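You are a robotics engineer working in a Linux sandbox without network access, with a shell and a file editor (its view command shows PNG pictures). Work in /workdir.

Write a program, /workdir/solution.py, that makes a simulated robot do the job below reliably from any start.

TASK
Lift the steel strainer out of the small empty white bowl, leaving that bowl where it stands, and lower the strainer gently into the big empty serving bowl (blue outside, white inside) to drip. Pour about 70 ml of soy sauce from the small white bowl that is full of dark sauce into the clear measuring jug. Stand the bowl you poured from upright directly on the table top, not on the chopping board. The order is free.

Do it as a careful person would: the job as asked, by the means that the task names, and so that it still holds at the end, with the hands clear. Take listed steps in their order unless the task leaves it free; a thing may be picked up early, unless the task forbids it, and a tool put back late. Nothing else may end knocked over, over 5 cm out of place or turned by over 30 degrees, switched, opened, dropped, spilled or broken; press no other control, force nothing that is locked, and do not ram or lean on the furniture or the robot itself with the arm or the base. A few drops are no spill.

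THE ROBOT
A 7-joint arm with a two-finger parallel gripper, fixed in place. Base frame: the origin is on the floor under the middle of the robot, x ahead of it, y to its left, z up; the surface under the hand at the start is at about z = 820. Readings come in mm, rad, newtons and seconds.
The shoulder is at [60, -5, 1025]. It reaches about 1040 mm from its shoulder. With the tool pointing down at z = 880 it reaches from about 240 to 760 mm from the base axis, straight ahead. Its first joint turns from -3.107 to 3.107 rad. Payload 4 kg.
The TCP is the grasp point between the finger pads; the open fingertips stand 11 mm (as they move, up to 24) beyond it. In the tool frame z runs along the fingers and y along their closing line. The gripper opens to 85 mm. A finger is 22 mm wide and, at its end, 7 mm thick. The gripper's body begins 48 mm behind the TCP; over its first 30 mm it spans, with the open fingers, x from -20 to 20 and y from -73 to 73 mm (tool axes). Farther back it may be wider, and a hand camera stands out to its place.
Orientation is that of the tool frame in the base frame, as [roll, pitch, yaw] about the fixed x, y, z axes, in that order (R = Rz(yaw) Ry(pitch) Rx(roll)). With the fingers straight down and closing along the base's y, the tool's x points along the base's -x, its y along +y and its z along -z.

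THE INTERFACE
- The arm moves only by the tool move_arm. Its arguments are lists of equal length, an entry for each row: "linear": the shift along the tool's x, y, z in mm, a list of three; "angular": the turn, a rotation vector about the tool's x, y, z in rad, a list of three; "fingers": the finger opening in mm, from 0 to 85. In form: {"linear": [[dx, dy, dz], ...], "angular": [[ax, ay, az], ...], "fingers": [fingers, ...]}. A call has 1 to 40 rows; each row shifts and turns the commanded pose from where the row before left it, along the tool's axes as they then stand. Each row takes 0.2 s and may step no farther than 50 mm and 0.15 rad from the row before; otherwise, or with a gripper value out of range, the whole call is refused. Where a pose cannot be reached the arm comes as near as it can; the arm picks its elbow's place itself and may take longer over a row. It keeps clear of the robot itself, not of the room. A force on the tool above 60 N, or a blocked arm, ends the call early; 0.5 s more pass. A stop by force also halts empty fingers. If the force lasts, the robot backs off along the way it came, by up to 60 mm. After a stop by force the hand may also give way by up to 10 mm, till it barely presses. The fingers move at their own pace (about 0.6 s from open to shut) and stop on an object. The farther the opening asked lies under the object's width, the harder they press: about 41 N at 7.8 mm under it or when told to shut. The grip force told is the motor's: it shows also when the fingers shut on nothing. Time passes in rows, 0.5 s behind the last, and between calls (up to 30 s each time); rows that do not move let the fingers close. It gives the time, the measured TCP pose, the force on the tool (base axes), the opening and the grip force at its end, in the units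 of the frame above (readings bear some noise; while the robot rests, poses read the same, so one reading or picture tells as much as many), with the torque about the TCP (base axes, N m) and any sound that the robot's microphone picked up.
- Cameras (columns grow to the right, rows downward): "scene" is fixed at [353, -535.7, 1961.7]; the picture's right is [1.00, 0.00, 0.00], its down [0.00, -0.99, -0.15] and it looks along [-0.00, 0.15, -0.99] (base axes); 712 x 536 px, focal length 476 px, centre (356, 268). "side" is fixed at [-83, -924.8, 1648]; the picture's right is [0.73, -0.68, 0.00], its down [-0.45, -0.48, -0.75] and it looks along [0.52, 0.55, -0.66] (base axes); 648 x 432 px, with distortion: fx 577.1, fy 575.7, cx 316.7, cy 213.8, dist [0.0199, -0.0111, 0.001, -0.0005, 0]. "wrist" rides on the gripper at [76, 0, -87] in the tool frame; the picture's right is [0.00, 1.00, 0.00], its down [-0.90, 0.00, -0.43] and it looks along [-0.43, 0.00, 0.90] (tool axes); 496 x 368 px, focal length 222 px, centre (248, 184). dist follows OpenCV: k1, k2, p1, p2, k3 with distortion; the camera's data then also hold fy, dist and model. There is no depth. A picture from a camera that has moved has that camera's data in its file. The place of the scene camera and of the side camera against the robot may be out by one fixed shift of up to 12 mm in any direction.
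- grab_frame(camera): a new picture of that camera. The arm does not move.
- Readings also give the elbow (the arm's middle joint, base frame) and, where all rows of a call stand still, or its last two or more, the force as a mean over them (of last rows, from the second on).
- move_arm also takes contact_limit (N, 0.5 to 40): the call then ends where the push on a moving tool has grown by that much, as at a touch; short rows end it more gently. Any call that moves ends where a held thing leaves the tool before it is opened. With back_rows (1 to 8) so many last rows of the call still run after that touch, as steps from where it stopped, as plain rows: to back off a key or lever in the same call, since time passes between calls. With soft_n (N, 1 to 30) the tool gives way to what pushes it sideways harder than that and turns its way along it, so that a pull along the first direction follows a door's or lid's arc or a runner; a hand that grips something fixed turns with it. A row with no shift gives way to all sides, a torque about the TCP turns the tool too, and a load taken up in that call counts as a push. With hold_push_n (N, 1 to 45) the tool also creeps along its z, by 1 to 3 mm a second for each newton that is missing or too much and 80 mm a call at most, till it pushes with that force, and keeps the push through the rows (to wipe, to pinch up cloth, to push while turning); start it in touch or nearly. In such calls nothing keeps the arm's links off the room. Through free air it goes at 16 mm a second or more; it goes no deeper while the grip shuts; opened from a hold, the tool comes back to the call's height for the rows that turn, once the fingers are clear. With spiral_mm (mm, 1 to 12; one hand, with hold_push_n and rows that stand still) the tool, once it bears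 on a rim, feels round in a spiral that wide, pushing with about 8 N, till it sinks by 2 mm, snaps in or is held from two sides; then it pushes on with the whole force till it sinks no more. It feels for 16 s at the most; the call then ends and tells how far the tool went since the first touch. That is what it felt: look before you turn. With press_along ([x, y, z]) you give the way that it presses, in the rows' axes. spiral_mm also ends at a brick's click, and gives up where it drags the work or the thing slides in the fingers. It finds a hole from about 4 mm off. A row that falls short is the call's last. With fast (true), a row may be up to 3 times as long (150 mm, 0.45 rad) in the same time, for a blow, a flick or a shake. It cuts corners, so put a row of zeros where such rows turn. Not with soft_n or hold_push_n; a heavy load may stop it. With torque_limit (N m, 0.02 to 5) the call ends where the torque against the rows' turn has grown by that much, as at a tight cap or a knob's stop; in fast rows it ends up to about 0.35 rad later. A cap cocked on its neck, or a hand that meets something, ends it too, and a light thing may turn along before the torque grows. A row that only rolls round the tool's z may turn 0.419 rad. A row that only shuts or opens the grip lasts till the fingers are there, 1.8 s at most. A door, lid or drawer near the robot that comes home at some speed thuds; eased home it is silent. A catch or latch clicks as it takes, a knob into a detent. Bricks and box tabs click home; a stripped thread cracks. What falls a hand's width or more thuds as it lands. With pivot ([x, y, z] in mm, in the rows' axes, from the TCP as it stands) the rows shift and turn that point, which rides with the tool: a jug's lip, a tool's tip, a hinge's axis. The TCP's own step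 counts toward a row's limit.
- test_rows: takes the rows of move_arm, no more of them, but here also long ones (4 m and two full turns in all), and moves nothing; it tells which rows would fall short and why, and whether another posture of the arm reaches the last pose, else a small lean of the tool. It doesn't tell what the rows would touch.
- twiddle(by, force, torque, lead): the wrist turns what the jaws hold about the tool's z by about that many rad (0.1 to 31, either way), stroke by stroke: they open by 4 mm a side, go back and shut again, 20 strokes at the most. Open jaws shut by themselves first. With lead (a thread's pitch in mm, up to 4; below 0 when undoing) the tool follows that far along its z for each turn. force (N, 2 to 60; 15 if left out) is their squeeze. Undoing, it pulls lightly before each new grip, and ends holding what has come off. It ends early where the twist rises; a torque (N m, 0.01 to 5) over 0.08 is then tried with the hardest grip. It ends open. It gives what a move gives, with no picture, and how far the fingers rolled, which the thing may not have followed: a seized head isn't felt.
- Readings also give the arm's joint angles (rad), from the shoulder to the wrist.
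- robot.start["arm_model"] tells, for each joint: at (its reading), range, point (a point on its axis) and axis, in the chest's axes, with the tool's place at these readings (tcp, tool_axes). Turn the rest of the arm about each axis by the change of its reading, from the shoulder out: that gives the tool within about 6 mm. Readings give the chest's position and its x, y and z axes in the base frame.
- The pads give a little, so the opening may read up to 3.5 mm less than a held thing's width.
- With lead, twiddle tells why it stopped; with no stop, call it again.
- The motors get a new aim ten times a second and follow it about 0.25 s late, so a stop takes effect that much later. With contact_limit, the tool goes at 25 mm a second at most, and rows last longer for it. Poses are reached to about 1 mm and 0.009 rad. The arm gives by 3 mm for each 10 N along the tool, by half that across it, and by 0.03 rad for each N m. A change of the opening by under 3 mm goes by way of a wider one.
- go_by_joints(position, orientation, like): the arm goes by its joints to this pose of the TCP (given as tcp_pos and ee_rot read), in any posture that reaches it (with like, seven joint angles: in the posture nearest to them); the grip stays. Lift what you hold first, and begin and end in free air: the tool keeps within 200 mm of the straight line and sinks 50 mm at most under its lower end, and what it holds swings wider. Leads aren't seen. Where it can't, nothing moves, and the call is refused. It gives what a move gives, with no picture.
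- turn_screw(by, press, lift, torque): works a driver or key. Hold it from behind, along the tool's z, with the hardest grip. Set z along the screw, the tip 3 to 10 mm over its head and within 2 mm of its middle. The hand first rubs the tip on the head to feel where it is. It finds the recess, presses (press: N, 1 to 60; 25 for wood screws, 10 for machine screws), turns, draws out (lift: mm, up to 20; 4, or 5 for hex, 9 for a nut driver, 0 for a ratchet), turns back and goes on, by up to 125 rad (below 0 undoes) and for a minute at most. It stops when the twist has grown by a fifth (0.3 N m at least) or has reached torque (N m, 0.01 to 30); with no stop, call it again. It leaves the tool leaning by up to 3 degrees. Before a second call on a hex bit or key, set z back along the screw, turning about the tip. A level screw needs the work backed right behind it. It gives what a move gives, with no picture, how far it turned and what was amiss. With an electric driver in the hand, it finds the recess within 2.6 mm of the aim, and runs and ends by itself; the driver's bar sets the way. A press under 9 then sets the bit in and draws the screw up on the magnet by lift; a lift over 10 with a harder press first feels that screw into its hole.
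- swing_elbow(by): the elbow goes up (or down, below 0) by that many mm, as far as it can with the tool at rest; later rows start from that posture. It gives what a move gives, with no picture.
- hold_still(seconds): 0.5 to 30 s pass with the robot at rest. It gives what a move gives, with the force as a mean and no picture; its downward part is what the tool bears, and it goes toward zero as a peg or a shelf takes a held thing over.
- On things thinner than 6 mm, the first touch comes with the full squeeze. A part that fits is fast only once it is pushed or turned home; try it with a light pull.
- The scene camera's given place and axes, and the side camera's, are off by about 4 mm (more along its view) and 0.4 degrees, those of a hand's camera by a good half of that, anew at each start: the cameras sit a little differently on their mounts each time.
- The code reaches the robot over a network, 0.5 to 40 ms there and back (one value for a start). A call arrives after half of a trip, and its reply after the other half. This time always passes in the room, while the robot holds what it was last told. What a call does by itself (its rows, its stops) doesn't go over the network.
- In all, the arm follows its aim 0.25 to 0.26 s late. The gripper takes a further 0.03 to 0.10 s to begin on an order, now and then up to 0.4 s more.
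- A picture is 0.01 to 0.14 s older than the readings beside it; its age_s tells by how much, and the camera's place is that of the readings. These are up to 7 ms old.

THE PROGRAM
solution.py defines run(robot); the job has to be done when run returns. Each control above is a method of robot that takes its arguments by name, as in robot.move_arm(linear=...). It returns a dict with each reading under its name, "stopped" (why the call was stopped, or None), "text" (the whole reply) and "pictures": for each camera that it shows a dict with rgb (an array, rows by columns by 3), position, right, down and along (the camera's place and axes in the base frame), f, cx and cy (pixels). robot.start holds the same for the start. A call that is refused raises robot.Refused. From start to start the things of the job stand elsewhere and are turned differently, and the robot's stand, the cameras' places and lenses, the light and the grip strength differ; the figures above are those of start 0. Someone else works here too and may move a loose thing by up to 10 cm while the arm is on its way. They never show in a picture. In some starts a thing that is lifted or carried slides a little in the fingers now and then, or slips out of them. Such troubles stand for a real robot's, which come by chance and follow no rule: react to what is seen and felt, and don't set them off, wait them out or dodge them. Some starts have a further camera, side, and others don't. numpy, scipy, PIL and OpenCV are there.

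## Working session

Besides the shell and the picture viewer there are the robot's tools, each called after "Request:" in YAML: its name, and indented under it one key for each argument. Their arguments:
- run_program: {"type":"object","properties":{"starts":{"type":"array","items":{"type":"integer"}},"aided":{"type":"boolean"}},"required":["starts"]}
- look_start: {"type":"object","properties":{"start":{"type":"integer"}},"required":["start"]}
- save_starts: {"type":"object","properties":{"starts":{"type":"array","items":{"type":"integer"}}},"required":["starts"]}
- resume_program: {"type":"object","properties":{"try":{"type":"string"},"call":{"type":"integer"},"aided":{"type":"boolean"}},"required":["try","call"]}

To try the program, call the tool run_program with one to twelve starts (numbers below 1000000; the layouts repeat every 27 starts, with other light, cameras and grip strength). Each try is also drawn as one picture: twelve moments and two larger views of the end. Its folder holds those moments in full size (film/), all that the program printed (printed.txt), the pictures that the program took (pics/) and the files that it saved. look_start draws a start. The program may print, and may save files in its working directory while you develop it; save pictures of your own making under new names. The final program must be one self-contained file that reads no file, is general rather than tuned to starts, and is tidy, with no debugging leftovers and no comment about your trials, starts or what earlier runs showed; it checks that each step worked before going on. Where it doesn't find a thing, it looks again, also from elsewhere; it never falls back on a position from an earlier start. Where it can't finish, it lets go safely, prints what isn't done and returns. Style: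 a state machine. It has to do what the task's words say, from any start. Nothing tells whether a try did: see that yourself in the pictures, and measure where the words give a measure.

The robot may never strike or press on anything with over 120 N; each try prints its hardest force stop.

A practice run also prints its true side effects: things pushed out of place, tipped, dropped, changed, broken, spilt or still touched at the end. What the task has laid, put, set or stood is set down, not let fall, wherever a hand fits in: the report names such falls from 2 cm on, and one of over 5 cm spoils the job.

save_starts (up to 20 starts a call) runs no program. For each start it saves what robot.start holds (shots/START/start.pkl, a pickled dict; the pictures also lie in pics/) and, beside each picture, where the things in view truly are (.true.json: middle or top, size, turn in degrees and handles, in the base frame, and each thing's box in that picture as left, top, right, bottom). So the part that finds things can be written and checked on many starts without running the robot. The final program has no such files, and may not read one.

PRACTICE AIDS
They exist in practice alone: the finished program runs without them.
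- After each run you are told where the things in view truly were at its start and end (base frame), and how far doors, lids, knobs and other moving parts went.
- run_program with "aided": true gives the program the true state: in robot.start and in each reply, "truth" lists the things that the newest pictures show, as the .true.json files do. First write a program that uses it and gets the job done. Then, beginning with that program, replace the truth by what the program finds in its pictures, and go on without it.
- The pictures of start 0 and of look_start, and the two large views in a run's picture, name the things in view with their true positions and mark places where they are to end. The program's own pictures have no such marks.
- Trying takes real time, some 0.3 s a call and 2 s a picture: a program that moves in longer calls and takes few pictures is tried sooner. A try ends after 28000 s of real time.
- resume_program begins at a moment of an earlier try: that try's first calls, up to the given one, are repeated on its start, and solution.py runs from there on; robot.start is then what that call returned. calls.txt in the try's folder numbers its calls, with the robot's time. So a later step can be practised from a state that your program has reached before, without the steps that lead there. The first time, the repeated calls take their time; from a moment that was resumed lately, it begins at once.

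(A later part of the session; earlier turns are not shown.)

View /workdir/dev/t.png

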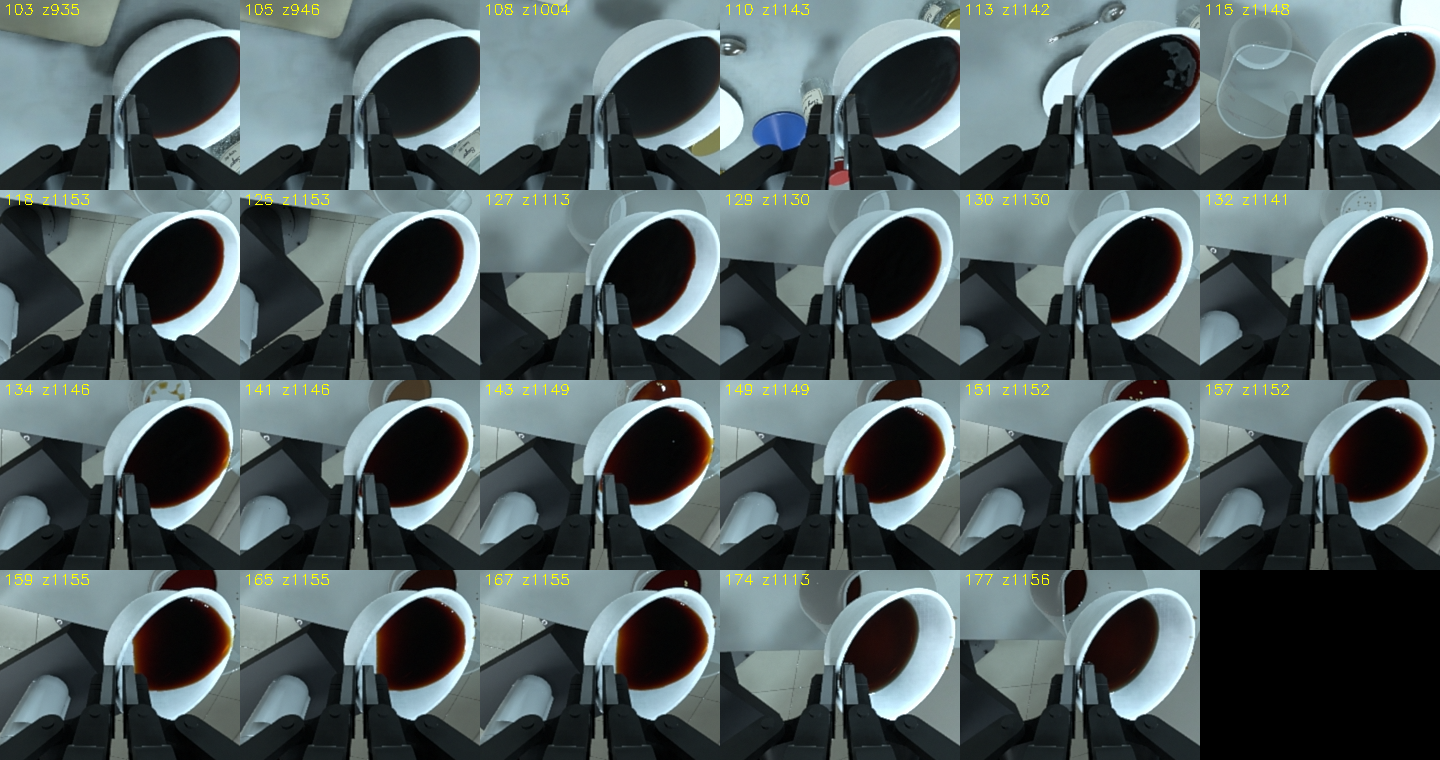

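```bash
cd /workdir && wc -l src/*.py solution.py && cmp solution.py dev/final_v2.py && echo same && cat src/f_job.py
```

```text
   111 src/a_head.py
   199 src/b_arm.py
   192 src/c_view.py
   377 src/d_things.py
    73 src/e_map.py
   501 src/f_job.py
  1440 solution.py
  2893 total
same
# ---------------------------------------------------------------- the job

class Job:
    """The state machine. A state does one step, checks it and returns the next state; a Setback leads to recover."""

    ATTEMPTS = 5
    SURVEYS = [((45, 0, -45), 66), ((-70, -23, 23, 70), 78), ((-60, -20, 20, 60), 56)]    # bearings, dip

    def __init__(self, robot):
        self.arm = Arm(robot)
        self.refused = robot.Refused
        self.fixed_cameras = [name for name in robot.start["pictures"] if name != "wrist"]
        scene = View(robot.start["pictures"]["scene"]).camera
        aim = scene.place + scene.axes[:, 2] * (TABLE - scene.place[2]) / scene.axes[2, 2]
        self.table_bearing = self.arm.model.outward(aim)
        self.overview = []            # the views of the latest survey
        self.hand_views = []          # all views from the empty hand
        self.known = {}               # for each kind, where it was seen last
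        self.attempts = {Strainer: 0, SauceBowl: 0}
        self.hold = None
        self.picked_from = None       # where the held thing stood
        self.carried = None           # where it is meant to be now
        self.unfit_places = []        # where putting down has been tried in vain
        self.poured = 0.0             # in ml
        self.pour_tilt = 14 * DEG     # up to this tilt nothing leaves the bowl
        self.load = None              # the weight of the bowl with all its sauce, in ml of sauce
        self.resting = None           # the strainer's pose to be in the serving bowl
        self.strainer_home = None     # its pose in the small bowl that stays
        self.setbacks = self.jug_doubts = 0
        self.strainer_astray = self.strainer_placed = False
        self.bowl_fell = self.pour_over = self.sauce_in_jug = self.bowl_placed = False

    def run(self):
        state = self.choose
        while state:
            try:
                state = state()
            except (Setback, self.refused) as setback:
                print(f"{state.__name__}: {setback}")
                state = self.recover

    # ------------------------------------------------------------ looking

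    def look_at(self, target, distance, **direction):
        """A view of the target from the empty hand, or None if there is no way to get one."""
        pose = self.arm.viewpoint(target, distance, **direction)
        if pose is None or not self.arm.travel(pose):
            return None
        self.hand_views.append(self.arm.look())
        return self.hand_views[-1]

    def survey(self, bearings, dip):
        self.overview = []
        for offset in bearings:
            target = at_height(self.arm.model.shoulder + 640 * heading(self.table_bearing + offset * DEG), TABLE)
            view = self.look_at(target, 600.0, dip=dip * DEG)
            self.overview += [view] if view else []
            if offset in (bearings[0], bearings[-1]):
                self.overview += [self.arm.look(camera) for camera in self.fixed_cameras]

    def guesses(self, kind):
        """Places to look for a thing at: where it was, then what ever wider surveys suggest."""
        if kind in self.known:
            yield self.known.pop(kind).place
            self.overview = []
        grid = Grid(self.arm.model.shoulder + 400 * heading(self.table_bearing), 750.0, 2.5)
        for bearings, dip in self.SURVEYS:
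            if not self.overview:
                self.survey(bearings, dip)
            yield from likely_places(kind, self.overview, grid, 3)
            self.overview = []

    def locate(self, kind):
        """Find a thing and measure it from close above. Returns its pose and that view."""
        for guess in self.guesses(kind):
            for _ in range(3):
                view = self.look_at(guess, kind.view_distance)
                pose = view and spot(kind, view, guess)
                if not pose:
                    break
                if gap(pose.place, guess) < 45:
                    self.known[kind] = pose
                    return pose, view
                guess = pose.place
        self.attempts[Strainer if kind in (Strainer, ServingBowl) else SauceBowl] += 1
        raise Setback(f"the {kind.name} is not found")

    def table_map(self):
        radii = {Jug: 102.0, ServingBowl: SERVING_RADIUS + 5, Pot: POT_RADIUS + 5, SauceBowl: BOWL_RADIUS + 4}
        standing = [(self.known[kind].place, radius) for kind, radius in radii.items() if kind in self.known]
        if self.strainer_home:
            standing.append((self.strainer_home.place, BOWL_RADIUS + 4))
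        return TableMap(self.hand_views, standing)

    # ------------------------------------------------------------ handling

    def seize(self, kind, pose, grip):
        """Take a standing thing, with a last look at it on the way down."""
        self.arm.grip(grip.opening)
        if not self.arm.travel((pose @ grip.tool).backed(120)):
            raise Setback(f"the arm finds no way to the {kind.name}")
        self.arm.glide((pose @ grip.tool).backed(40), step=8.0, contact_limit=5.0)
        pose = kind.confirm(self.arm.look(), pose)
        if not pose:
            raise Setback(f"the {kind.name} is no longer where it was")
        tips = (pose @ grip.tool).backed(-FINGERTIP).place
        pose = pose.shifted(max(0.0, TABLE + BOARD + 4 - tips[2]) * UP)
        if self.arm.feel(pose @ grip.tool, 3.0, 4.0):
            raise Setback(f"the fingers met something on their way to the {kind.name}")
        self.arm.grip(*grip.closing)
        if not grip.widths[0] < self.arm.width < grip.widths[1]:
            raise Setback(f"the fingers did not close on the {kind.name} as they should")
        self.hold = Hold(kind, grip, self.arm.look())
        self.picked_from = self.carried = self.hold.pose_at(self.arm.pose)

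    def check_hold(self):
        if self.arm.width < EMPTY_WIDTH:
            raise Setback(f"the {self.hold.kind.name} left the fingers")

    def move_held(self, pose, step, turn=0.06):
        """One smooth move of the held thing, and a look at how it sits in the fingers afterwards."""
        self.arm.glide(self.hold.tool_for(pose), step, turn, pivot=self.hold.inside.place)
        self.carried = pose
        self.check_hold()
        self.hold.update(self.arm.look())

    def carry(self, goal, step=18.0):
        start = self.carried
        turn = np.linalg.norm(spin_vector(goal.axes @ start.axes.T))
        legs = int(max(np.linalg.norm(goal.place - start.place) / 200, turn / 0.9)) + 1
        for leg in range(1, legs + 1):
            self.move_held(self.arm.model.arc(start, goal, leg / legs), step)

    def can_carry(self, *poses):
        route = [self.arm.model.arc(start, goal, share)
                 for start, goal in zip((self.carried,) + poses, poses) for share in (1 / 3, 2 / 3, 1)]
        return self.arm.model.reaches(*(self.hold.tool_for(pose) for pose in route))

    def facings(self, place):
        """Upright poses of the held thing at that place, those that turn the wrist least first."""
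        swing = self.arm.model.outward(place) - self.arm.model.outward(self.carried.place)
        yaw = bearing(self.carried.axes[:, 0]) + swing
        return [upright(place, yaw + turn * DEG) for turn in sorted(range(-165, 166, 15), key=abs)]

    def over(self, pose, back=0.0):
        """Upright at the carrying height over the pose; set back, the hand camera sees the place past the thing."""
        camera_side = heading(bearing(self.hold.tool_for(pose).axes[:, 0]))
        place = at_height(pose.place, self.hold.kind.carry_height) - back * camera_side
        return upright(place, bearing(pose.axes[:, 0]))

    def drawn_in(self, pose):
        """The pose moved toward or away from the shoulder as far as the reach demands."""
        inward = -heading(self.arm.model.outward(pose.place))
        options = (pose.shifted(distance * inward) for distance in sorted(range(-100, 220, 20), key=abs))
        return next((option for option in options if self.arm.model.reaches(self.hold.tool_for(option))), pose)

    def raise_held(self):
        """Up to the carrying height, turned and moved in or out only as far as the reach demands."""
        over = self.over(self.carried)
        options = (self.drawn_in(pose) for pose in self.facings(over.place))
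        self.carry(next((pose for pose in options if self.can_carry(pose)), self.drawn_in(over)))

    def lower(self, pose, firm):
        """Lower the held thing to the pose; a firm thing must be felt to land there."""
        self.carry(pose.shifted(45 * UP))
        self.move_held(pose.shifted(20 * UP), 5.0)
        for depth, force, tolerance in ((6, 2.5, 8), (16, 4.0, 18)):
            touched = self.arm.feel(self.hold.tool_for(pose.shifted(-depth * UP)), 1.2, force)
            self.check_hold()
            self.carried = Pose(self.hold.pose_at(self.arm.pose).place, pose.axes)
            if not firm or (touched and self.carried.place[2] < pose.place[2] + tolerance):
                return
        raise Setback(f"the {self.hold.kind.name} did not land where it should")

    def part_with(self):
        """Note where the thing that was held is to be looked for."""
        kind, pose = self.hold.kind, self.hold.pose_at(self.arm.pose)
        self.known[kind] = upright(at_height(pose.place, kind.top), bearing(pose.axes[:, 0]))
        self.strainer_astray |= kind is Strainer
        self.hold = None

    def let_go(self):
        self.arm.grip(*self.hold.grip.release)
        self.part_with()
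        self.arm.glide(self.arm.pose.backed(45), step=7.0)
        self.arm.rise()

    def weigh(self, repeats):
        """How many ml of sauce the held load weighs as much as."""
        weight = np.mean([self.arm.weight() for _ in range(repeats)])
        self.check_hold()
        return weight / SAUCE_N_PER_ML

    # ------------------------------------------------------------ states: the course of the job

    def choose(self):
        """The strainer first; but if it has gone astray, the sauce bowl is first taken out of its way."""
        parts = [(Strainer, not self.strainer_placed, self.find_strainer),
                 (SauceBowl, not (self.pour_over and self.bowl_placed), self.find_bowl)]
        for kind, unfinished, state in parts[::-1] if self.strainer_astray else parts:
            if unfinished and self.attempts[kind] < self.ATTEMPTS:
                self.attempts[kind] += 1
                self.arm.grip(30)
                return state
        return self.finish

    def recover(self):
        """Put down what is still held, or get the empty hand clear."""
        self.setbacks += 1
        if self.setbacks > 4 * self.ATTEMPTS:
            return self.give_up if self.setbacks == 4 * self.ATTEMPTS + 1 else self.report
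        if self.hold and self.arm.width > EMPTY_WIDTH:
            self.carried = Pose(self.hold.pose_at(self.arm.pose).place, self.carried.axes)
            return self.put_down
        if self.hold:
            self.bowl_fell |= self.hold.kind is SauceBowl
            self.part_with()
        else:
            self.arm.grip(max(30.0, self.arm.width + 12) if self.arm.opening < 20 else self.arm.opening)
        if self.arm.pose.place[2] < TABLE + 120:
            self.arm.follow(self.arm.path(self.arm.pose.backed(45), 7.0))
        self.arm.rise()
        return self.choose

    def finish(self):
        self.arm.rise()
        return self.report

    def report(self):
        for finished, part in ((self.strainer_placed, "the strainer is not in the serving bowl"),
                               (self.sauce_in_jug, f"the pour is not as asked ({self.poured:.0f} ml left the bowl)"),
                               (self.bowl_placed, "the sauce bowl has not been stood on the table top")):
            if not finished:
                print("Not done:", part)
        if self.strainer_placed and self.sauce_in_jug and self.bowl_placed:
            print(f"Done; about {self.poured:.0f} ml poured.")
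        if self.bowl_fell:
            print("The sauce bowl slipped from the fingers on the way, and may have spilt some sauce.")

    # ------------------------------------------------------------ states: the strainer

    def find_strainer(self):
        serving, view = self.locate(ServingBowl)
        self.strainer_placed = Strainer.lies_in(view, serving.place)
        if self.strainer_placed:
            return self.choose
        if self.strainer_astray:
            return self.find_fallen_strainer
        strainer, view = self.locate(Strainer)
        pot = spot(Pot, view, strainer.place, 220.0)
        if pot:
            self.known[Pot] = pot
        return self.grip_strainer

    def find_fallen_strainer(self):
        """Once it has left the hand, it may lie any way up. Each round of looks centres on the last one's guess."""
        pose = self.known[Strainer]
        for _ in range(3):
            near = at_height(pose.point(Strainer.middle), TABLE + 30)
            offsets = np.array([(-20, -110, 0), (-60, 0, 0), (-20, 110, 0)]) @ spin(-self.arm.model.outward(near) * UP)
            views = [view for view in (self.look_at(near + offset, 300.0) for offset in offsets) if view]
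            if len(views) < 2:
                break
            pose, merit = Strainer.fallen(views, near)
            self.note = Strainer.note
            if merit > 0.26 and gap(pose.point(Strainer.middle), near) < 50:
                self.known[Strainer] = pose
                self.strainer_placed = gap(pose.place, self.known[ServingBowl].place) < 80
                return self.choose if self.strainer_placed else self.grip_strainer
        self.strainer_astray = False
        raise Setback("the strainer is not near where it left the hand")

    def grip_strainer(self):
        pose = self.known[Strainer]
        roll = np.arctan2(pose.axes[2, 1], pose.axes[2, 2])
        if Strainer.on_its_side(roll):      # the fingers will stand the loop on edge
            on_edge = np.sign(roll) * np.pi / 2
            roll, pose = on_edge, pose.turned((on_edge - roll) * pose.axes[:, 0], pose.place)
        grips = Strainer.grips(roll)
        if self.strainer_astray:
            table = self.table_map()
            grips.sort(key=lambda grip: -min(table.clearance(pose @ grip.tool, pose.place), 10.0))
        for grip in grips:
            tool = pose @ grip.tool
            if self.arm.model.reaches(tool, tool.backed(120), self.arm.above(tool.backed(120))):
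                self.strainer_home = self.strainer_home or pose
                self.seize(Strainer, pose, grip)
                return self.lift_strainer
        raise Setback("the strainer's handle is out of reach")

    def lift_strainer(self):
        """Straight up, unless the pot's flange overhangs the basket: then out from under it once clear of the bowl."""
        start, away, overlap = self.carried, np.zeros(3), 0.0
        if Pot in self.known:
            away = heading(bearing(start.place - self.known[Pot].place))
            overlap = POT_RADIUS + BASKET_RADIUS - gap(start.place, self.known[Pot].place)
        if overlap > -8:
            route = [(3, 20), (10, 34), (13, 45), (overlap + 22, 47)]
        else:
            route = [(0, 20), (0, 50)]
        for aside, up in route:
            self.move_held(start.shifted(aside * away + up * UP), 7.0)
        self.carry(self.drawn_in(Pose(at_height(self.carried.place, Strainer.carry_height), start.axes)))
        return self.put_down if 0 < abs(self.hold.grip.roll) < np.pi else self.carry_strainer

    def resting_poses(self, serving):
        """Poses in the serving bowl with the basket on its floor and the handle against its side."""
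        floor = at_height(serving.place, TABLE + SERVING_FLOOR + max(self.hold.depth, 36.0) + 6)
        for pose in self.facings(floor):
            pose = pose.shifted(-27 * pose.axes[:, 0])
            yield pose.turned(-12 * DEG * pose.axes[:, 1], pose.place - self.hold.depth * UP)

    def carry_strainer(self):
        for _ in range(4):
            serving = self.known[ServingBowl]
            routes = ((self.over(pose), pose) for pose in self.resting_poses(serving))
            over, resting = next((route for route in routes if self.can_carry(*route)), (None, None))
            if over is None:
                raise Setback("the serving bowl is out of reach")
            self.carry(over)
            seen = self.sight(ServingBowl)
            if not seen:
                break
            if gap(seen.place, serving.place) < 15:
                self.resting = resting.shifted(seen.place - serving.place)
                return self.lower_strainer
        raise Setback("the serving bowl is not where it was")

    def sight(self, kind):
        """Look for a thing anew while the hand is full: with the hand camera, else with the fixed ones."""
        for camera in ["wrist"] + self.fixed_cameras:
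            view = self.arm.look(camera)
            pose = spot(kind, self.hold.hide_in(view) if camera == "wrist" else view, self.known[kind].place)
            if pose and (camera == "wrist" or gap(pose.place, self.known[kind].place) > 30):
                self.known[kind] = pose
                return pose
        return None

    def lower_strainer(self):
        self.lower(self.resting, firm=False)
        self.let_go()
        return self.check_strainer

    def check_strainer(self):
        serving, view = self.locate(ServingBowl)
        self.strainer_placed = Strainer.lies_in(view, serving.place)
        return self.choose

    # ------------------------------------------------------------ states: the sauce

    def find_bowl(self):
        if not self.pour_over:
            self.locate(Jug)
        bowl, _ = self.locate(SauceBowl)
        for aside in (-50, 50):
            self.look_at(bowl.place, 380.0, dip=62 * DEG, aside=aside * DEG)
        return self.grip_bowl

    def grip_bowl(self):
        """Pinch the bowl's wall where the hand has most room."""
        bowl, view = self.locate(SauceBowl)
        table = self.table_map()
        lip = TABLE + BOWL_HEIGHT + BOARD * SauceBowl.on_board(view, bowl.place, table.colour)
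        home = self.arm.model.outward(bowl.place) + np.pi
        options = []
        for turn, side, lean in itertools.product(range(-135, 136, 15), (1, -1), (0, -12, 12, -24, 24)):
            pose, grip = upright(at_height(bowl.place, lip), home + turn * DEG), SauceBowl.grip(side, lean * DEG)
            room = min(table.clearance((pose @ grip.tool).backed(back), bowl.place) for back in (0, 60, 120))
            options.append((min(room, 25.0) - 0.4 * abs(lean) - 0.04 * abs(turn) + 0.01 * room, pose, grip))
        for _, pose, grip in sorted(options, key=lambda option: -option[0]):
            tool = pose @ grip.tool
            if self.arm.model.reaches(tool.shifted(70 * UP), tool, tool.backed(120), self.arm.above(tool.backed(120))):
                self.seize(SauceBowl, pose, grip)
                self.bowl_placed, self.load = False, None
                return self.lift_bowl
        raise Setback("the sauce bowl is out of reach")

    def lift_bowl(self):
        start = self.carried
        self.move_held(start.shifted(10 * UP), 3.0)
        self.move_held(start.shifted(70 * UP), 10.0)
        self.raise_held()
        return self.put_down if self.pour_over else self.carry_to_jug

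    @staticmethod
    def pouring(jug, yaw, tilt):
        """The bowl's pose with its far lip over the middle of the jug, as low as that tilt lets it be."""
        lip = jug.place + (BOWL_HEIGHT + 20 - 40 * min(tilt, 0.6)) * UP
        pose = upright(lip + BOWL_RADIUS * heading(yaw), yaw)
        return pose.turned(-tilt * pose.axes[:, 1], lip)

    def carry_to_jug(self):
        """Go over the jug, looking at it on the way in."""
        for distance in (70, 70, 160, 70, -20, 70):
            jug = self.known[Jug]
            for facing in self.facings(jug.place):
                yaw = bearing(facing.axes[:, 0])
                ready = self.pouring(jug, yaw, 0.0)
                if self.can_carry(self.over(ready, distance), ready, self.pouring(jug, yaw, 42 * DEG)):
                    break
            else:
                continue
            self.carry(self.over(ready, distance))
            if self.load is None:
                self.load = self.weigh(3) + self.poured
            seen = self.sight(Jug)
            if seen and gap(seen.place, jug.place) < 20:
                self.carry(self.pouring(seen, yaw, 0.0), 14.0)
                return self.pour
        raise Setback("the jug is not where it was, or out of reach")

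    def pour(self):
        """Tilt in ever smaller stages, weighing what is left in the bowl, until the amount has gone."""
        jug, yaw = self.known[Jug], bearing(self.carried.axes[:, 0])
        enough = POUR_ML - GULP_ML / 2
        self.move_held(self.pouring(jug, yaw, self.pour_tilt - 4 * DEG), 8.0, 0.04)
        while self.poured < enough and self.pour_tilt < 55 * DEG:
            if not Jug.still_at(self.hold.hide_in(self.arm.look()), jug.place) and self.jug_doubts < 3:
                self.jug_doubts += 1
                self.move_held(self.pouring(jug, yaw, 0.0), 8.0, 0.04)
                return self.carry_to_jug
            rest = (enough - self.poured) / ML_PER_RAD
            stage = max(rest, 1.2 * DEG) if rest < 8.5 * DEG else rest - 5.5 * DEG
            self.pour_tilt += stage
            if stage > 4.5 * DEG:       # a stop short of the full tilt lets a slide in the fingers be made up for
                self.move_held(self.pouring(jug, yaw, self.pour_tilt - 3.5 * DEG), 6.0, 0.015)
            self.move_held(self.pouring(jug, yaw, self.pour_tilt), 6.0, 0.015)
            self.pour_tilt = max(self.pour_tilt, np.arccos(self.hold.pose_at(self.arm.measured).axes[2, 2]))
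            self.arm.wait(4)
            self.poured = self.load - self.weigh(2)
        self.pour_over = True
        self.move_held(self.pouring(jug, yaw, 0.0), 8.0, 0.04)
        self.arm.wait(3)
        return self.put_down

    # ------------------------------------------------------------ states: putting down

    def landings(self):
        """Poses on bare table top that the held thing can be brought to with room for the hand, the best first."""
        kind, table = self.hold.kind, self.table_map()
        for needed in (20.0, 5.0):
            for place in table.free_places(kind.footprint, self.carried.place):
                if any(gap(place, unfit) < kind.footprint for unfit in self.unfit_places):
                    continue
                for pose in self.facings(at_height(place, TABLE + self.hold.depth)):
                    tools = [self.hold.tool_for(pose)]
                    if kind is Strainer:    # it is to be taken up again
                        tools.append(pose @ Strainer.grips(0.0)[0].tool)
                    if (all(table.clearance(tool, place) > needed and self.arm.model.reaches(tool) for tool in tools)
                            and self.can_carry(self.over(pose, 70), self.over(pose), pose)):
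                        yield pose
                        break

    def put_down(self):
        """Stand the held thing on bare table top, once a look shows that the place is still free."""
        self.raise_held()
        for pose in self.landings():
            self.unfit_places.append(pose.place)
            self.carry(self.over(pose, 70))
            view = self.hold.hide_in(self.arm.look())
            self.note = share_of(view, plain_mask(view), at_height(pose.place, TABLE), (10, 25, 40, 55)), pose.place
            if share_of(view, plain_mask(view), at_height(pose.place, TABLE), (10, 25, 40, 55)) > 0.85:
                self.carry(self.over(pose))
                self.lower(pose, firm=self.hold.kind is SauceBowl)
                self.unfit_places.pop()
                return self.release
        return self.put_back

    def put_back(self):
        self.carry(self.drawn_in(self.over(self.picked_from)))
        self.lower(self.picked_from, firm=False)
        return self.release

    def release(self):
        kind = self.hold.kind
        self.let_go()
        return self.check_bowl if kind is SauceBowl and self.pour_over else self.choose

    def give_up(self):
        """Lower whatever is still held till it rests, and let go."""
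        if self.hold and self.arm.width > EMPTY_WIDTH:
            self.arm.feel(self.arm.pose.shifted((TABLE + self.hold.depth - 10 - self.carried.place[2]) * UP), 4.0, 3.0)
            self.arm.grip(*self.hold.grip.release)
        self.arm.follow(self.arm.path(self.arm.above(self.arm.pose), 15.0))
        return self.report

    def check_bowl(self):
        colour = self.table_map().colour
        bowl, view = self.locate(SauceBowl)
        self.bowl_placed = not SauceBowl.on_board(view, bowl.place, colour)
        return self.check_jug

    def check_jug(self):
        view = self.look_at(self.known[Jug].place, Jug.view_distance)
        jug = view and spot(Jug, view, self.known[Jug].place)
        self.sauce_in_jug = bool(jug) and Jug.holds_sauce(view, jug.place) and abs(self.poured - POUR_ML) < 12
        return self.choose


def run(robot):
    Job(robot).run()
```

```bash
cd /workdir && cat src/d_things.py
```

```text
# ---------------------------------------------------------------- the things
# For each kind, signs() maps where a view suggests it, and measure() fits its outline to a close view
# near a guess. That gives the pose of the middle of its rim, or None if it is not there.

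class Grip(NamedTuple):
    """A way to hold a thing. Poses, places and moves are in the thing's frame."""

    tool: Pose
    pinch: tuple
    play: np.ndarray    # the slides that it allows: rows of a turn about the pinch and a shift
    opening: float      # of the fingers on their way in
    closing: tuple      # the openings through which they shut
    widths: tuple       # the least and most that they may then read
    release: tuple      # the openings through which they let go
    roll: float = 0.0   # about its x axis, with which the thing is put down


def upright(place, yaw=0.0):
    return Pose(np.array(place, float), spin(yaw * UP))


def fit_rings(view, rings, guess):
    """Fit level circles (radius, height, edge) with a common axis. The camera may sit a little nearer or farther."""
    def outlines(values):
        return [(circle(radius, z) + values[:, None], edge) for radius, z, edge in rings]

    return fit([view], outlines, at_height(guess, 0.0), (9, 9, 8))


def share_of(view, mask, centre, radii):
    """The share of the visible part of these level circles that the mask covers."""
    pixels = view.project(centre + np.array([circle(radius, points=36) for radius in radii]))
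    return view.sample(mask * view.usable, pixels).sum() / max(view.sample(view.usable, pixels).sum(), 1.0)


def sauce_mask(view):
    return view.rgb[..., 2] < 0.25 * view.white


class ServingBowl:
    name, top, view_distance = "serving bowl", TABLE + SERVING_HEIGHT, 330.0
    rim = (SERVING_RADIUS, top, Edge.ANY)

    @classmethod
    def signs(cls, view, grid):
        pale = grid.share(view, view.grey > 0.5 * view.white, 0.85 * SERVING_RADIUS, cls.top)
        return grid.ring(view, *cls.rim) * np.clip(3 * pale - 1.5, 0, 1)

    @classmethod
    def measure(cls, view, guess):
        xy, agreement, seen = fit_rings(view, [cls.rim], guess)
        place = at_height(xy, cls.top)
        saucy = share_of(view, sauce_mask(view), place, (20, 40, 60, 80))
        pale = share_of(view, view.grey > 0.5 * view.white, place, (80, 95, 110))
        cls.note = (agreement, seen, saucy, pale)
        return upright(place) if agreement > 0.7 and seen > 0.3 and saucy < 0.15 and pale > 0.6 else None


class Pot:
    name, top = "pot", TABLE + POT_HEIGHT
    rim = (POT_RADIUS, top, Edge.ANY)

    @classmethod
    def signs(cls, view, grid):
        return grid.ring(view, *cls.rim) * (grid.share(view, sauce_mask(view), POT_RADIUS, cls.top) > 0.05)

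    @classmethod
    def measure(cls, view, guess):
        xy, agreement, seen = fit_rings(view, [cls.rim], guess)
        cls.note = (agreement, seen)
        return upright(at_height(xy, cls.top)) if agreement > 0.6 and seen > 0.3 else None


class Jug:
    name, top, view_distance = "measuring jug", TABLE + JUG_HEIGHT, 260.0
    rim = (JUG_RADIUS, top, Edge.ANY)
    empty_foot = [(JUG_FOOT_RADII[0], TABLE + 4, Edge.DARK_INSIDE), (JUG_FOOT_RADII[1], TABLE + 4, Edge.LIGHT_INSIDE)]
    wet_foot = [(JUG_FOOT_RADII[1], TABLE + 8, Edge.DARK_INSIDE)]

    @classmethod
    def signs(cls, view, grid):
        empty = np.mean([grid.ring(view, *ring) for ring in cls.empty_foot], axis=0)
        wet = grid.ring(view, *cls.wet_foot[0]) * grid.share(view, sauce_mask(view), 35.0, TABLE + 8)
        return np.sqrt(grid.ring(view, *cls.rim) * ndimage.maximum_filter(np.maximum(empty, wet), 3))

    @classmethod
    def holds_sauce(cls, view, place):
        return share_of(view, sauce_mask(view), at_height(place, TABLE + 8), (10, 20, 30)) > 0.5

    @classmethod
    def still_at(cls, view, place):
        """Whether as much of the rim as shows past the held bowl is where it was."""
        _, agreement, _ = fit_rings(view, [cls.rim], place)
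        cls.note = agreement
        return agreement > 0.5

    @classmethod
    def measure(cls, view, guess):
        foot = cls.wet_foot if cls.holds_sauce(view, guess) else cls.empty_foot
        xy, agreement, seen = fit_rings(view, [cls.rim] * len(foot) + foot, guess)
        cls.note = (agreement, seen)
        return upright(at_height(xy, cls.top)) if agreement > 0.6 and seen > 0.3 else None


class SauceBowl:
    """In the hand, its x axis points at the pinch."""

    name, top, view_distance = "sauce bowl", TABLE + BOWL_HEIGHT + BOARD / 2, 330.0
    footprint, carry_height = BOWL_RADIUS, 1070.0
    lip = (BOWL_RADIUS, top, Edge.LIGHT_INSIDE)
    outline = [(circle(BOWL_RADIUS, points=96), Edge.LIGHT_INSIDE)]
    body = np.vstack([circle(BOWL_RADIUS + 3), circle(0.75 * BOWL_RADIUS, -BOWL_HEIGHT)])

    @staticmethod
    def filling(view):
        """Sauce is dark where it is deep, and brown where it is shallow."""
        return sauce_mask(view) | (view.rgb[..., 2] < 0.6 * view.rgb[..., 0])

    @classmethod
    def signs(cls, view, grid):
        sauce = grid.ring(view, SAUCE_RADIUS, cls.top - SAUCE_BELOW_LIP, Edge.DARK_INSIDE)
        dark = grid.share(view, cls.filling(view), 30.0, cls.top - SAUCE_BELOW_LIP)
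        return (2 * grid.ring(view, *cls.lip) + sauce) / 3 * np.clip(3 * dark - 0.3, 0, 1)

    @classmethod
    def measure(cls, view, guess):
        xy, agreement, seen = fit_rings(view, [cls.lip], guess)
        place = xy + cls.top * UP
        dark = share_of(view, cls.filling(view), place - SAUCE_BELOW_LIP * UP, (10, 20, 30))
        white = share_of(view, (view.grey > 0.5 * view.white) & (view.rgb.min(axis=2) > 0.75 * view.rgb.max(axis=2)),
                         place, (48, 49))
        cls.note = (agreement, seen, dark, white)
        found = agreement > 0.7 and seen > 0.5 and dark > 0.3 and white > 0.6
        return upright(at_height(xy, cls.top)) if found else None

    @classmethod
    def confirm(cls, view, pose):
        seen = cls.measure(view, pose.place)
        return seen and Pose(at_height(seen.place, pose.place[2]), pose.axes)

    @staticmethod
    def depth(_roll):
        return BOWL_HEIGHT

    @classmethod
    def on_board(cls, view, place, table_colour):
        """Whether the surface round the bowl is warmer in colour or lighter than the table."""
        smooth = cv2.GaussianBlur(view.rgb, (0, 0), 1.5) + 1
        warmer = np.log(smooth[..., 0] / smooth[..., 2] * table_colour[2] / table_colour[0]) > 0.07
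        share = share_of(view, warmer | (view.grey > 248), at_height(place, TABLE), (62, 66))
        cls.note = (share,)
        return share > 0.4

    @staticmethod
    def grip(side, lean):
        """A pinch on the wall, leaning sideways by lean."""
        normal, tangent, up_the_wall = spin((0.0, BOWL_WALL, 0.0)).T
        tips = Pose.aimed((43.7, 0.0, -17.0 + 4 * abs(np.sin(lean))), -up_the_wall, side * normal)
        tool = tips.turned(lean * side * normal, tips.place).backed(FINGERTIP)
        play = np.zeros((3, 6))
        play[0, :3], play[1, :3], play[2, 3:] = 10 * DEG * normal, 10 * DEG * tangent, 7 * up_the_wall
        return Grip(tool, (45.5, 0.0, -7.0), play, 30, (17, 13, 9, 0), (2.5, 10), (11, 26))


def wire(corners, points=24):
    """A curve through the corners, with evenly spaced points."""
    run = np.r_[0, np.cumsum(np.linalg.norm(np.diff(corners, axis=0), axis=1))]
    stations = np.linspace(0, run[-1], points)
    return np.column_stack([np.interp(stations, run, values) for values in np.transpose(corners)])


class Strainer:
    """Its x axis runs along the handle."""

    name, top, view_distance = "strainer", TABLE + 53.0, 270.0
    footprint, carry_height, length, middle = 55.0, 1025.0, 148.0, (50.0, 0.0, 0.0)
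    half_handle = np.array([(48, 1.5, 0), (69, 1.5, 0), (80, 7, 0), (90, 11, 0), (100, 13, 0), (112, 13.5, 0),
                            (128, 13, 0), (138, 11, 0), (145, 6.5, 0), (length, 0, 0)])
    curves = [wire(half_handle), wire(half_handle * (1, -1, 1)), circle(BASKET_RADIUS, points=48),
              circle(BASKET_FOOT_RADIUS, 2 - BASKET_DEPTH, 48)]
    flank = np.array([(BASKET_RADIUS - 2, 0, -4), (BASKET_FOOT_RADIUS, 0, 4 - BASKET_DEPTH)])
    hook = wire([(-36, 14, 0), (-53, 3, 0), (-53, -3, 0), (-36, -14, 0)], 8)
    wires = [(curve, Edge.BRIGHT_LINE) for curve in curves[:3]]
    outline = [(curve, Edge.ANY) for curve in curves]
    handle_sketch = [(curve[::2], Edge.WIRE) for curve in curves[:2]]
    basket_sketch = [(curve, Edge.ANY) for curve in (curves[2][::2], curves[3][::2], hook,
                                                     wire(flank, 6), wire(flank * (-1, 1, 1), 6))]
    # Ways in which it may come to rest: roll, pitch, and the height of the middle of its rim over the table.
    lies = [(0, 0, height) for height in (48, 70, 90, POT_HEIGHT)] + [(np.pi, 0, 3)] + [
        (side * roll * DEG, pitch * DEG, height)
        for roll, pitch, height in ((25, 8, 53), (50, 18, 53), (76, 14, 42)) for side in (1, -1)]
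    body = np.vstack([circle(BASKET_RADIUS + 3), circle(BASKET_FOOT_RADIUS + 3, -BASKET_DEPTH)])

    @staticmethod
    def pose(values):
        return Pose(values[:3], Rotation.from_euler("ZYX", values[3:]).as_matrix())

    @classmethod
    def laid(cls, values, parts=None):
        """Its wires, or other parts, for rows of x, y, z, yaw, pitch and roll."""
        turns = Rotation.from_euler("ZYX", values[:, 3:]).as_matrix().transpose(0, 2, 1)
        return [(curve @ turns + values[:, None, :3], edge) for curve, edge in parts or cls.wires]

    @classmethod
    def handle(cls, view, place):
        """The upright pose (as for laid) in which both sides of a handle show best, and how well."""
        values = np.array([(place[0], place[1], cls.top, yaw, 0, 0) for yaw in np.arange(360) * DEG])
        both = np.min([view.trace(*outline)[0] for outline in cls.laid(values)[:2]], axis=0)
        return values[both.argmax()], max(both.max(), 0.0)

    @classmethod
    def signs(cls, view, grid):
        rim = grid.ring(view, BASKET_RADIUS, cls.top, Edge.BRIGHT_LINE)
        score = np.zeros_like(rim)
        for cell in grid.peaks(rim, 40, apart=5.0):
            score[cell] = np.sqrt(rim[cell] * cls.handle(view, grid.points[cell])[1])
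        return score

    @classmethod
    def measure(cls, view, guess):
        best, agreement, seen = fit([view], cls.laid, cls.handle(view, guess)[0], (6, 6, 8, 3 * DEG, 0, 0))
        weakest = min(view.trace(*outline)[0][0] for outline in cls.laid(best[None]))
        cls.note = (agreement, seen, weakest, best[2])
        best[2] = cls.top
        return cls.pose(best) if agreement > 0.38 and weakest > 0.2 and seen > 0.5 else None

    @classmethod
    def confirm(cls, view, pose):
        start = np.r_[pose.place, Rotation.from_matrix(pose.axes).as_euler("ZYX")]
        best, agreement, _ = fit([view], cls.laid, start, (7, 7, 10, 3 * DEG, 0, 0))
        cls.note = (agreement, *(best - start)[:3])
        best[2] = start[2]
        return cls.pose(best) if agreement > 0.3 else None

    @staticmethod
    def depth(roll):
        """How far the lowest point lies under the middle of the rim."""
        across = abs(np.sin(roll))
        return max(BASKET_RADIUS * across, BASKET_FOOT_RADIUS * across + BASKET_DEPTH * np.cos(roll), 1.5)

    @classmethod
    def hunches(cls, view, near, roll, pitch, height):
        """Poses (as for laid) in that way of lying which put a side of the handle's loop along a wire in the view."""
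        grid, found = Grid(near, 230.0, 1.5), []
        loop = Rotation.from_euler("YX", (pitch, roll)).apply([(112, 13.5, 0), (112, -13.5, 0)])
        for ahead, aside, up in loop:
            field = grid.edges(view, TABLE + height + up, Edge.WIRE).ravel()
            strongest = np.argsort(-np.abs(field))[:1000]
            on_wire = grid.points.reshape(-1, 3)[strongest]
            for turn in (-97, -90, -83, 83, 90, 97):
                yaws = np.angle(field[strongest]) / 2 + turn * DEG
                places = on_wire - ahead * heading(yaws) - aside * heading(yaws + np.pi / 2)
                found.append(np.column_stack([places[:, :2], np.full(len(yaws), TABLE + height), yaws,
                                              np.tile((pitch, roll), (len(yaws), 1))]))
        return np.vstack(found)

    @classmethod
    def merit(cls, views, values):
        """How well both the handle and the basket show in each of these poses."""
        def showing(parts):
            outlines = cls.laid(values, parts)
            return np.mean([view.trace(*outline)[0] for view in views for outline in outlines], axis=0).clip(0)

        return np.sqrt(showing(cls.handle_sketch) * showing(cls.basket_sketch))

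    @classmethod
    def fallen(cls, views, near):
        """Its likeliest pose however it has come to lie, from views of several places, and the merit of that."""
        def best_of(values, witnesses, count):
            return np.array(values)[np.argsort(-cls.merit(witnesses, np.array(values)))[:count]]

        def refined(start):
            return fit(views, lambda values: cls.laid(values, 2 * cls.handle_sketch + cls.basket_sketch), start,
                       (6, 6, 9, 4 * DEG, 6 * DEG, 14 * DEG))[0]

        fits = []
        for lie in cls.lies:
            shortlist = np.vstack([best_of(cls.hunches(view, near, *lie), [view], 200) for view in views])
            fits.append(refined(best_of(shortlist, views, 1)[0]))
        best = best_of([refined(values) for values in best_of(fits, views, 4)], views, 1)
        cls.note = (np.r_[best[0, :3], best[0, 3:] / DEG].round(), cls.merit(views, best))
        return cls.pose(best[0]), cls.merit(views, best)[0]

    @staticmethod
    def lies_in(view, serving_bowl):
        """Whether the smooth inside of the serving bowl holds a patch as big as the basket."""
        grid = Grid(serving_bowl, 120.0, 2.0)
        rough = grid.share(view, 1 - plain_mask(view), BASKET_FOOT_RADIUS, TABLE + 35)
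        Strainer.rough = rough[grid.within(serving_bowl, 70.0)].max()
        return rough[grid.within(serving_bowl, 70.0)].max() > 0.8

    @staticmethod
    def on_its_side(roll):
        return 35 * DEG <= abs(roll) < 135 * DEG

    @classmethod
    def grips(cls, roll):
        """Pinches from above on the strainer that lies rolled so about its handle, the most wanted first."""
        def pinches(pinch, short, held_roll, leans, *how):
            level = Pose(np.array(pinch, float), spin((-held_roll, 0.0, 0.0)))
            aims = [Pose.aimed(np.zeros(3), (-np.sin(lean), 0.0, -np.cos(lean)), (0.0, side, 0.0))
                    for side in (1, -1) for lean in np.array(leans) * DEG]
            return [Grip(level @ aim.backed(short), pinch, *how) for aim in aims]

        slides = np.diag([14 * DEG] * 3 + [5.0] * 3)
        if cls.on_its_side(roll):       # flat on the loop, to be put down so nearly upright that it rights itself
            return pinches((82, 0, 0), 12.0, roll, (0, -13, 13), np.zeros((1, 6)), 40, (24, 12, 0), (0.8, 8), (12, 26),
                           np.sign(roll) * 25 * DEG)
        if abs(roll) < np.pi / 2:       # across the loop
            return pinches((112, 0, -1), 8.0, 0.0, (13, 25, 0, -15), slides[[0, 1, 3, 5]], 48, (37, 32, 0), (24, 33),
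                           (34, 40))
        # round the upturned basket
        return pinches((0, 0, -16), 12.0, np.pi, (0, -13, 13), slides[[1, 5]], 85, (76, 0), (55, 78), (78, 85), np.pi)


def likely_places(kind, views, grid, count):
    """The places in the grid that the views together suggest most."""
    total = sum(ndimage.maximum_filter(kind.signs(view, grid), int((12 if view.tool else 30) / grid.cell)) ** 2
                for view in views)
    return [at_height(grid.points[cell], kind.top) for cell in grid.peaks(ndimage.gaussian_filter(total, 2), count)]


def spot(kind, view, near, reach=130.0):
    """Find a thing in one close view, within reach of where it is expected."""
    grid = Grid(near, reach + 130.0, 1.5)
    signs = kind.signs(view, grid) * grid.within(near, reach)
    for cell in grid.peaks(signs, 3, apart=10.0):
        pose = kind.measure(view, grid.points[cell])
        if pose:
            return pose
    return None


class Hold:
    """A thing in the fingers, whose slides the hand camera follows."""

    def __init__(self, kind, grip, view):
        """Call it while the thing still stands, so that the camera's own offset can be told from a slide."""
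        self.kind, self.grip, self.inside = kind, grip, grip.tool.inverse()
        self.lie = Pose(np.zeros(3), spin((grip.roll, 0.0, 0.0)))
        self.depth = kind.depth(grip.roll)
        self.offset = np.zeros(3)
        move, self.first_agreement = self.search(view, 7.0 * np.eye(6)[3:])
        self.offset = self.inside.axes @ move[3:]

    def as_seen(self, view):
        return view.tool @ self.inside.shifted(self.offset)

    def outlines(self, view, moves):
        """The thing's outline after each move: a turn about the pinch and a shift, in its own axes."""
        pose, pinch = self.as_seen(view), np.array(self.grip.pinch)
        turns = spin(moves[:, :3]).transpose(0, 2, 1)
        return [(pose.point((curve - pinch) @ turns + pinch + moves[:, None, 3:]), edge)
                for curve, edge in self.kind.outline]

    def search(self, view, play):
        """The mix of the moves in play that fits the view best, and how well."""
        mix, agreement, _ = fit([view], lambda mixes: self.outlines(view, mixes @ play), np.zeros(len(play)), 1.0)
        return mix @ play, agreement

    def update(self, view):
        move, agreement = self.search(view, self.grip.play)
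        unmoved = judge([view], self.outlines(view, np.zeros((1, 6))))[0][0]
        self.note = (move, agreement)
        slid = np.linalg.norm(move[:3]) > 1.2 * DEG or np.linalg.norm(move[3:]) > 2.5
        if slid and unmoved < 0.88 * agreement and agreement > 0.6 * self.first_agreement:
            self.inside @= Pose(move[3:], np.eye(3)).turned(move[:3], self.grip.pinch + move[3:])

    def hide_in(self, view):
        view.hide(self.as_seen(view).point(self.kind.body))
        return view

    def tool_for(self, pose):
        return pose @ self.lie @ self.inside.inverse()

    def pose_at(self, tool):
        return tool @ self.inside @ self.lie.inverse()
```

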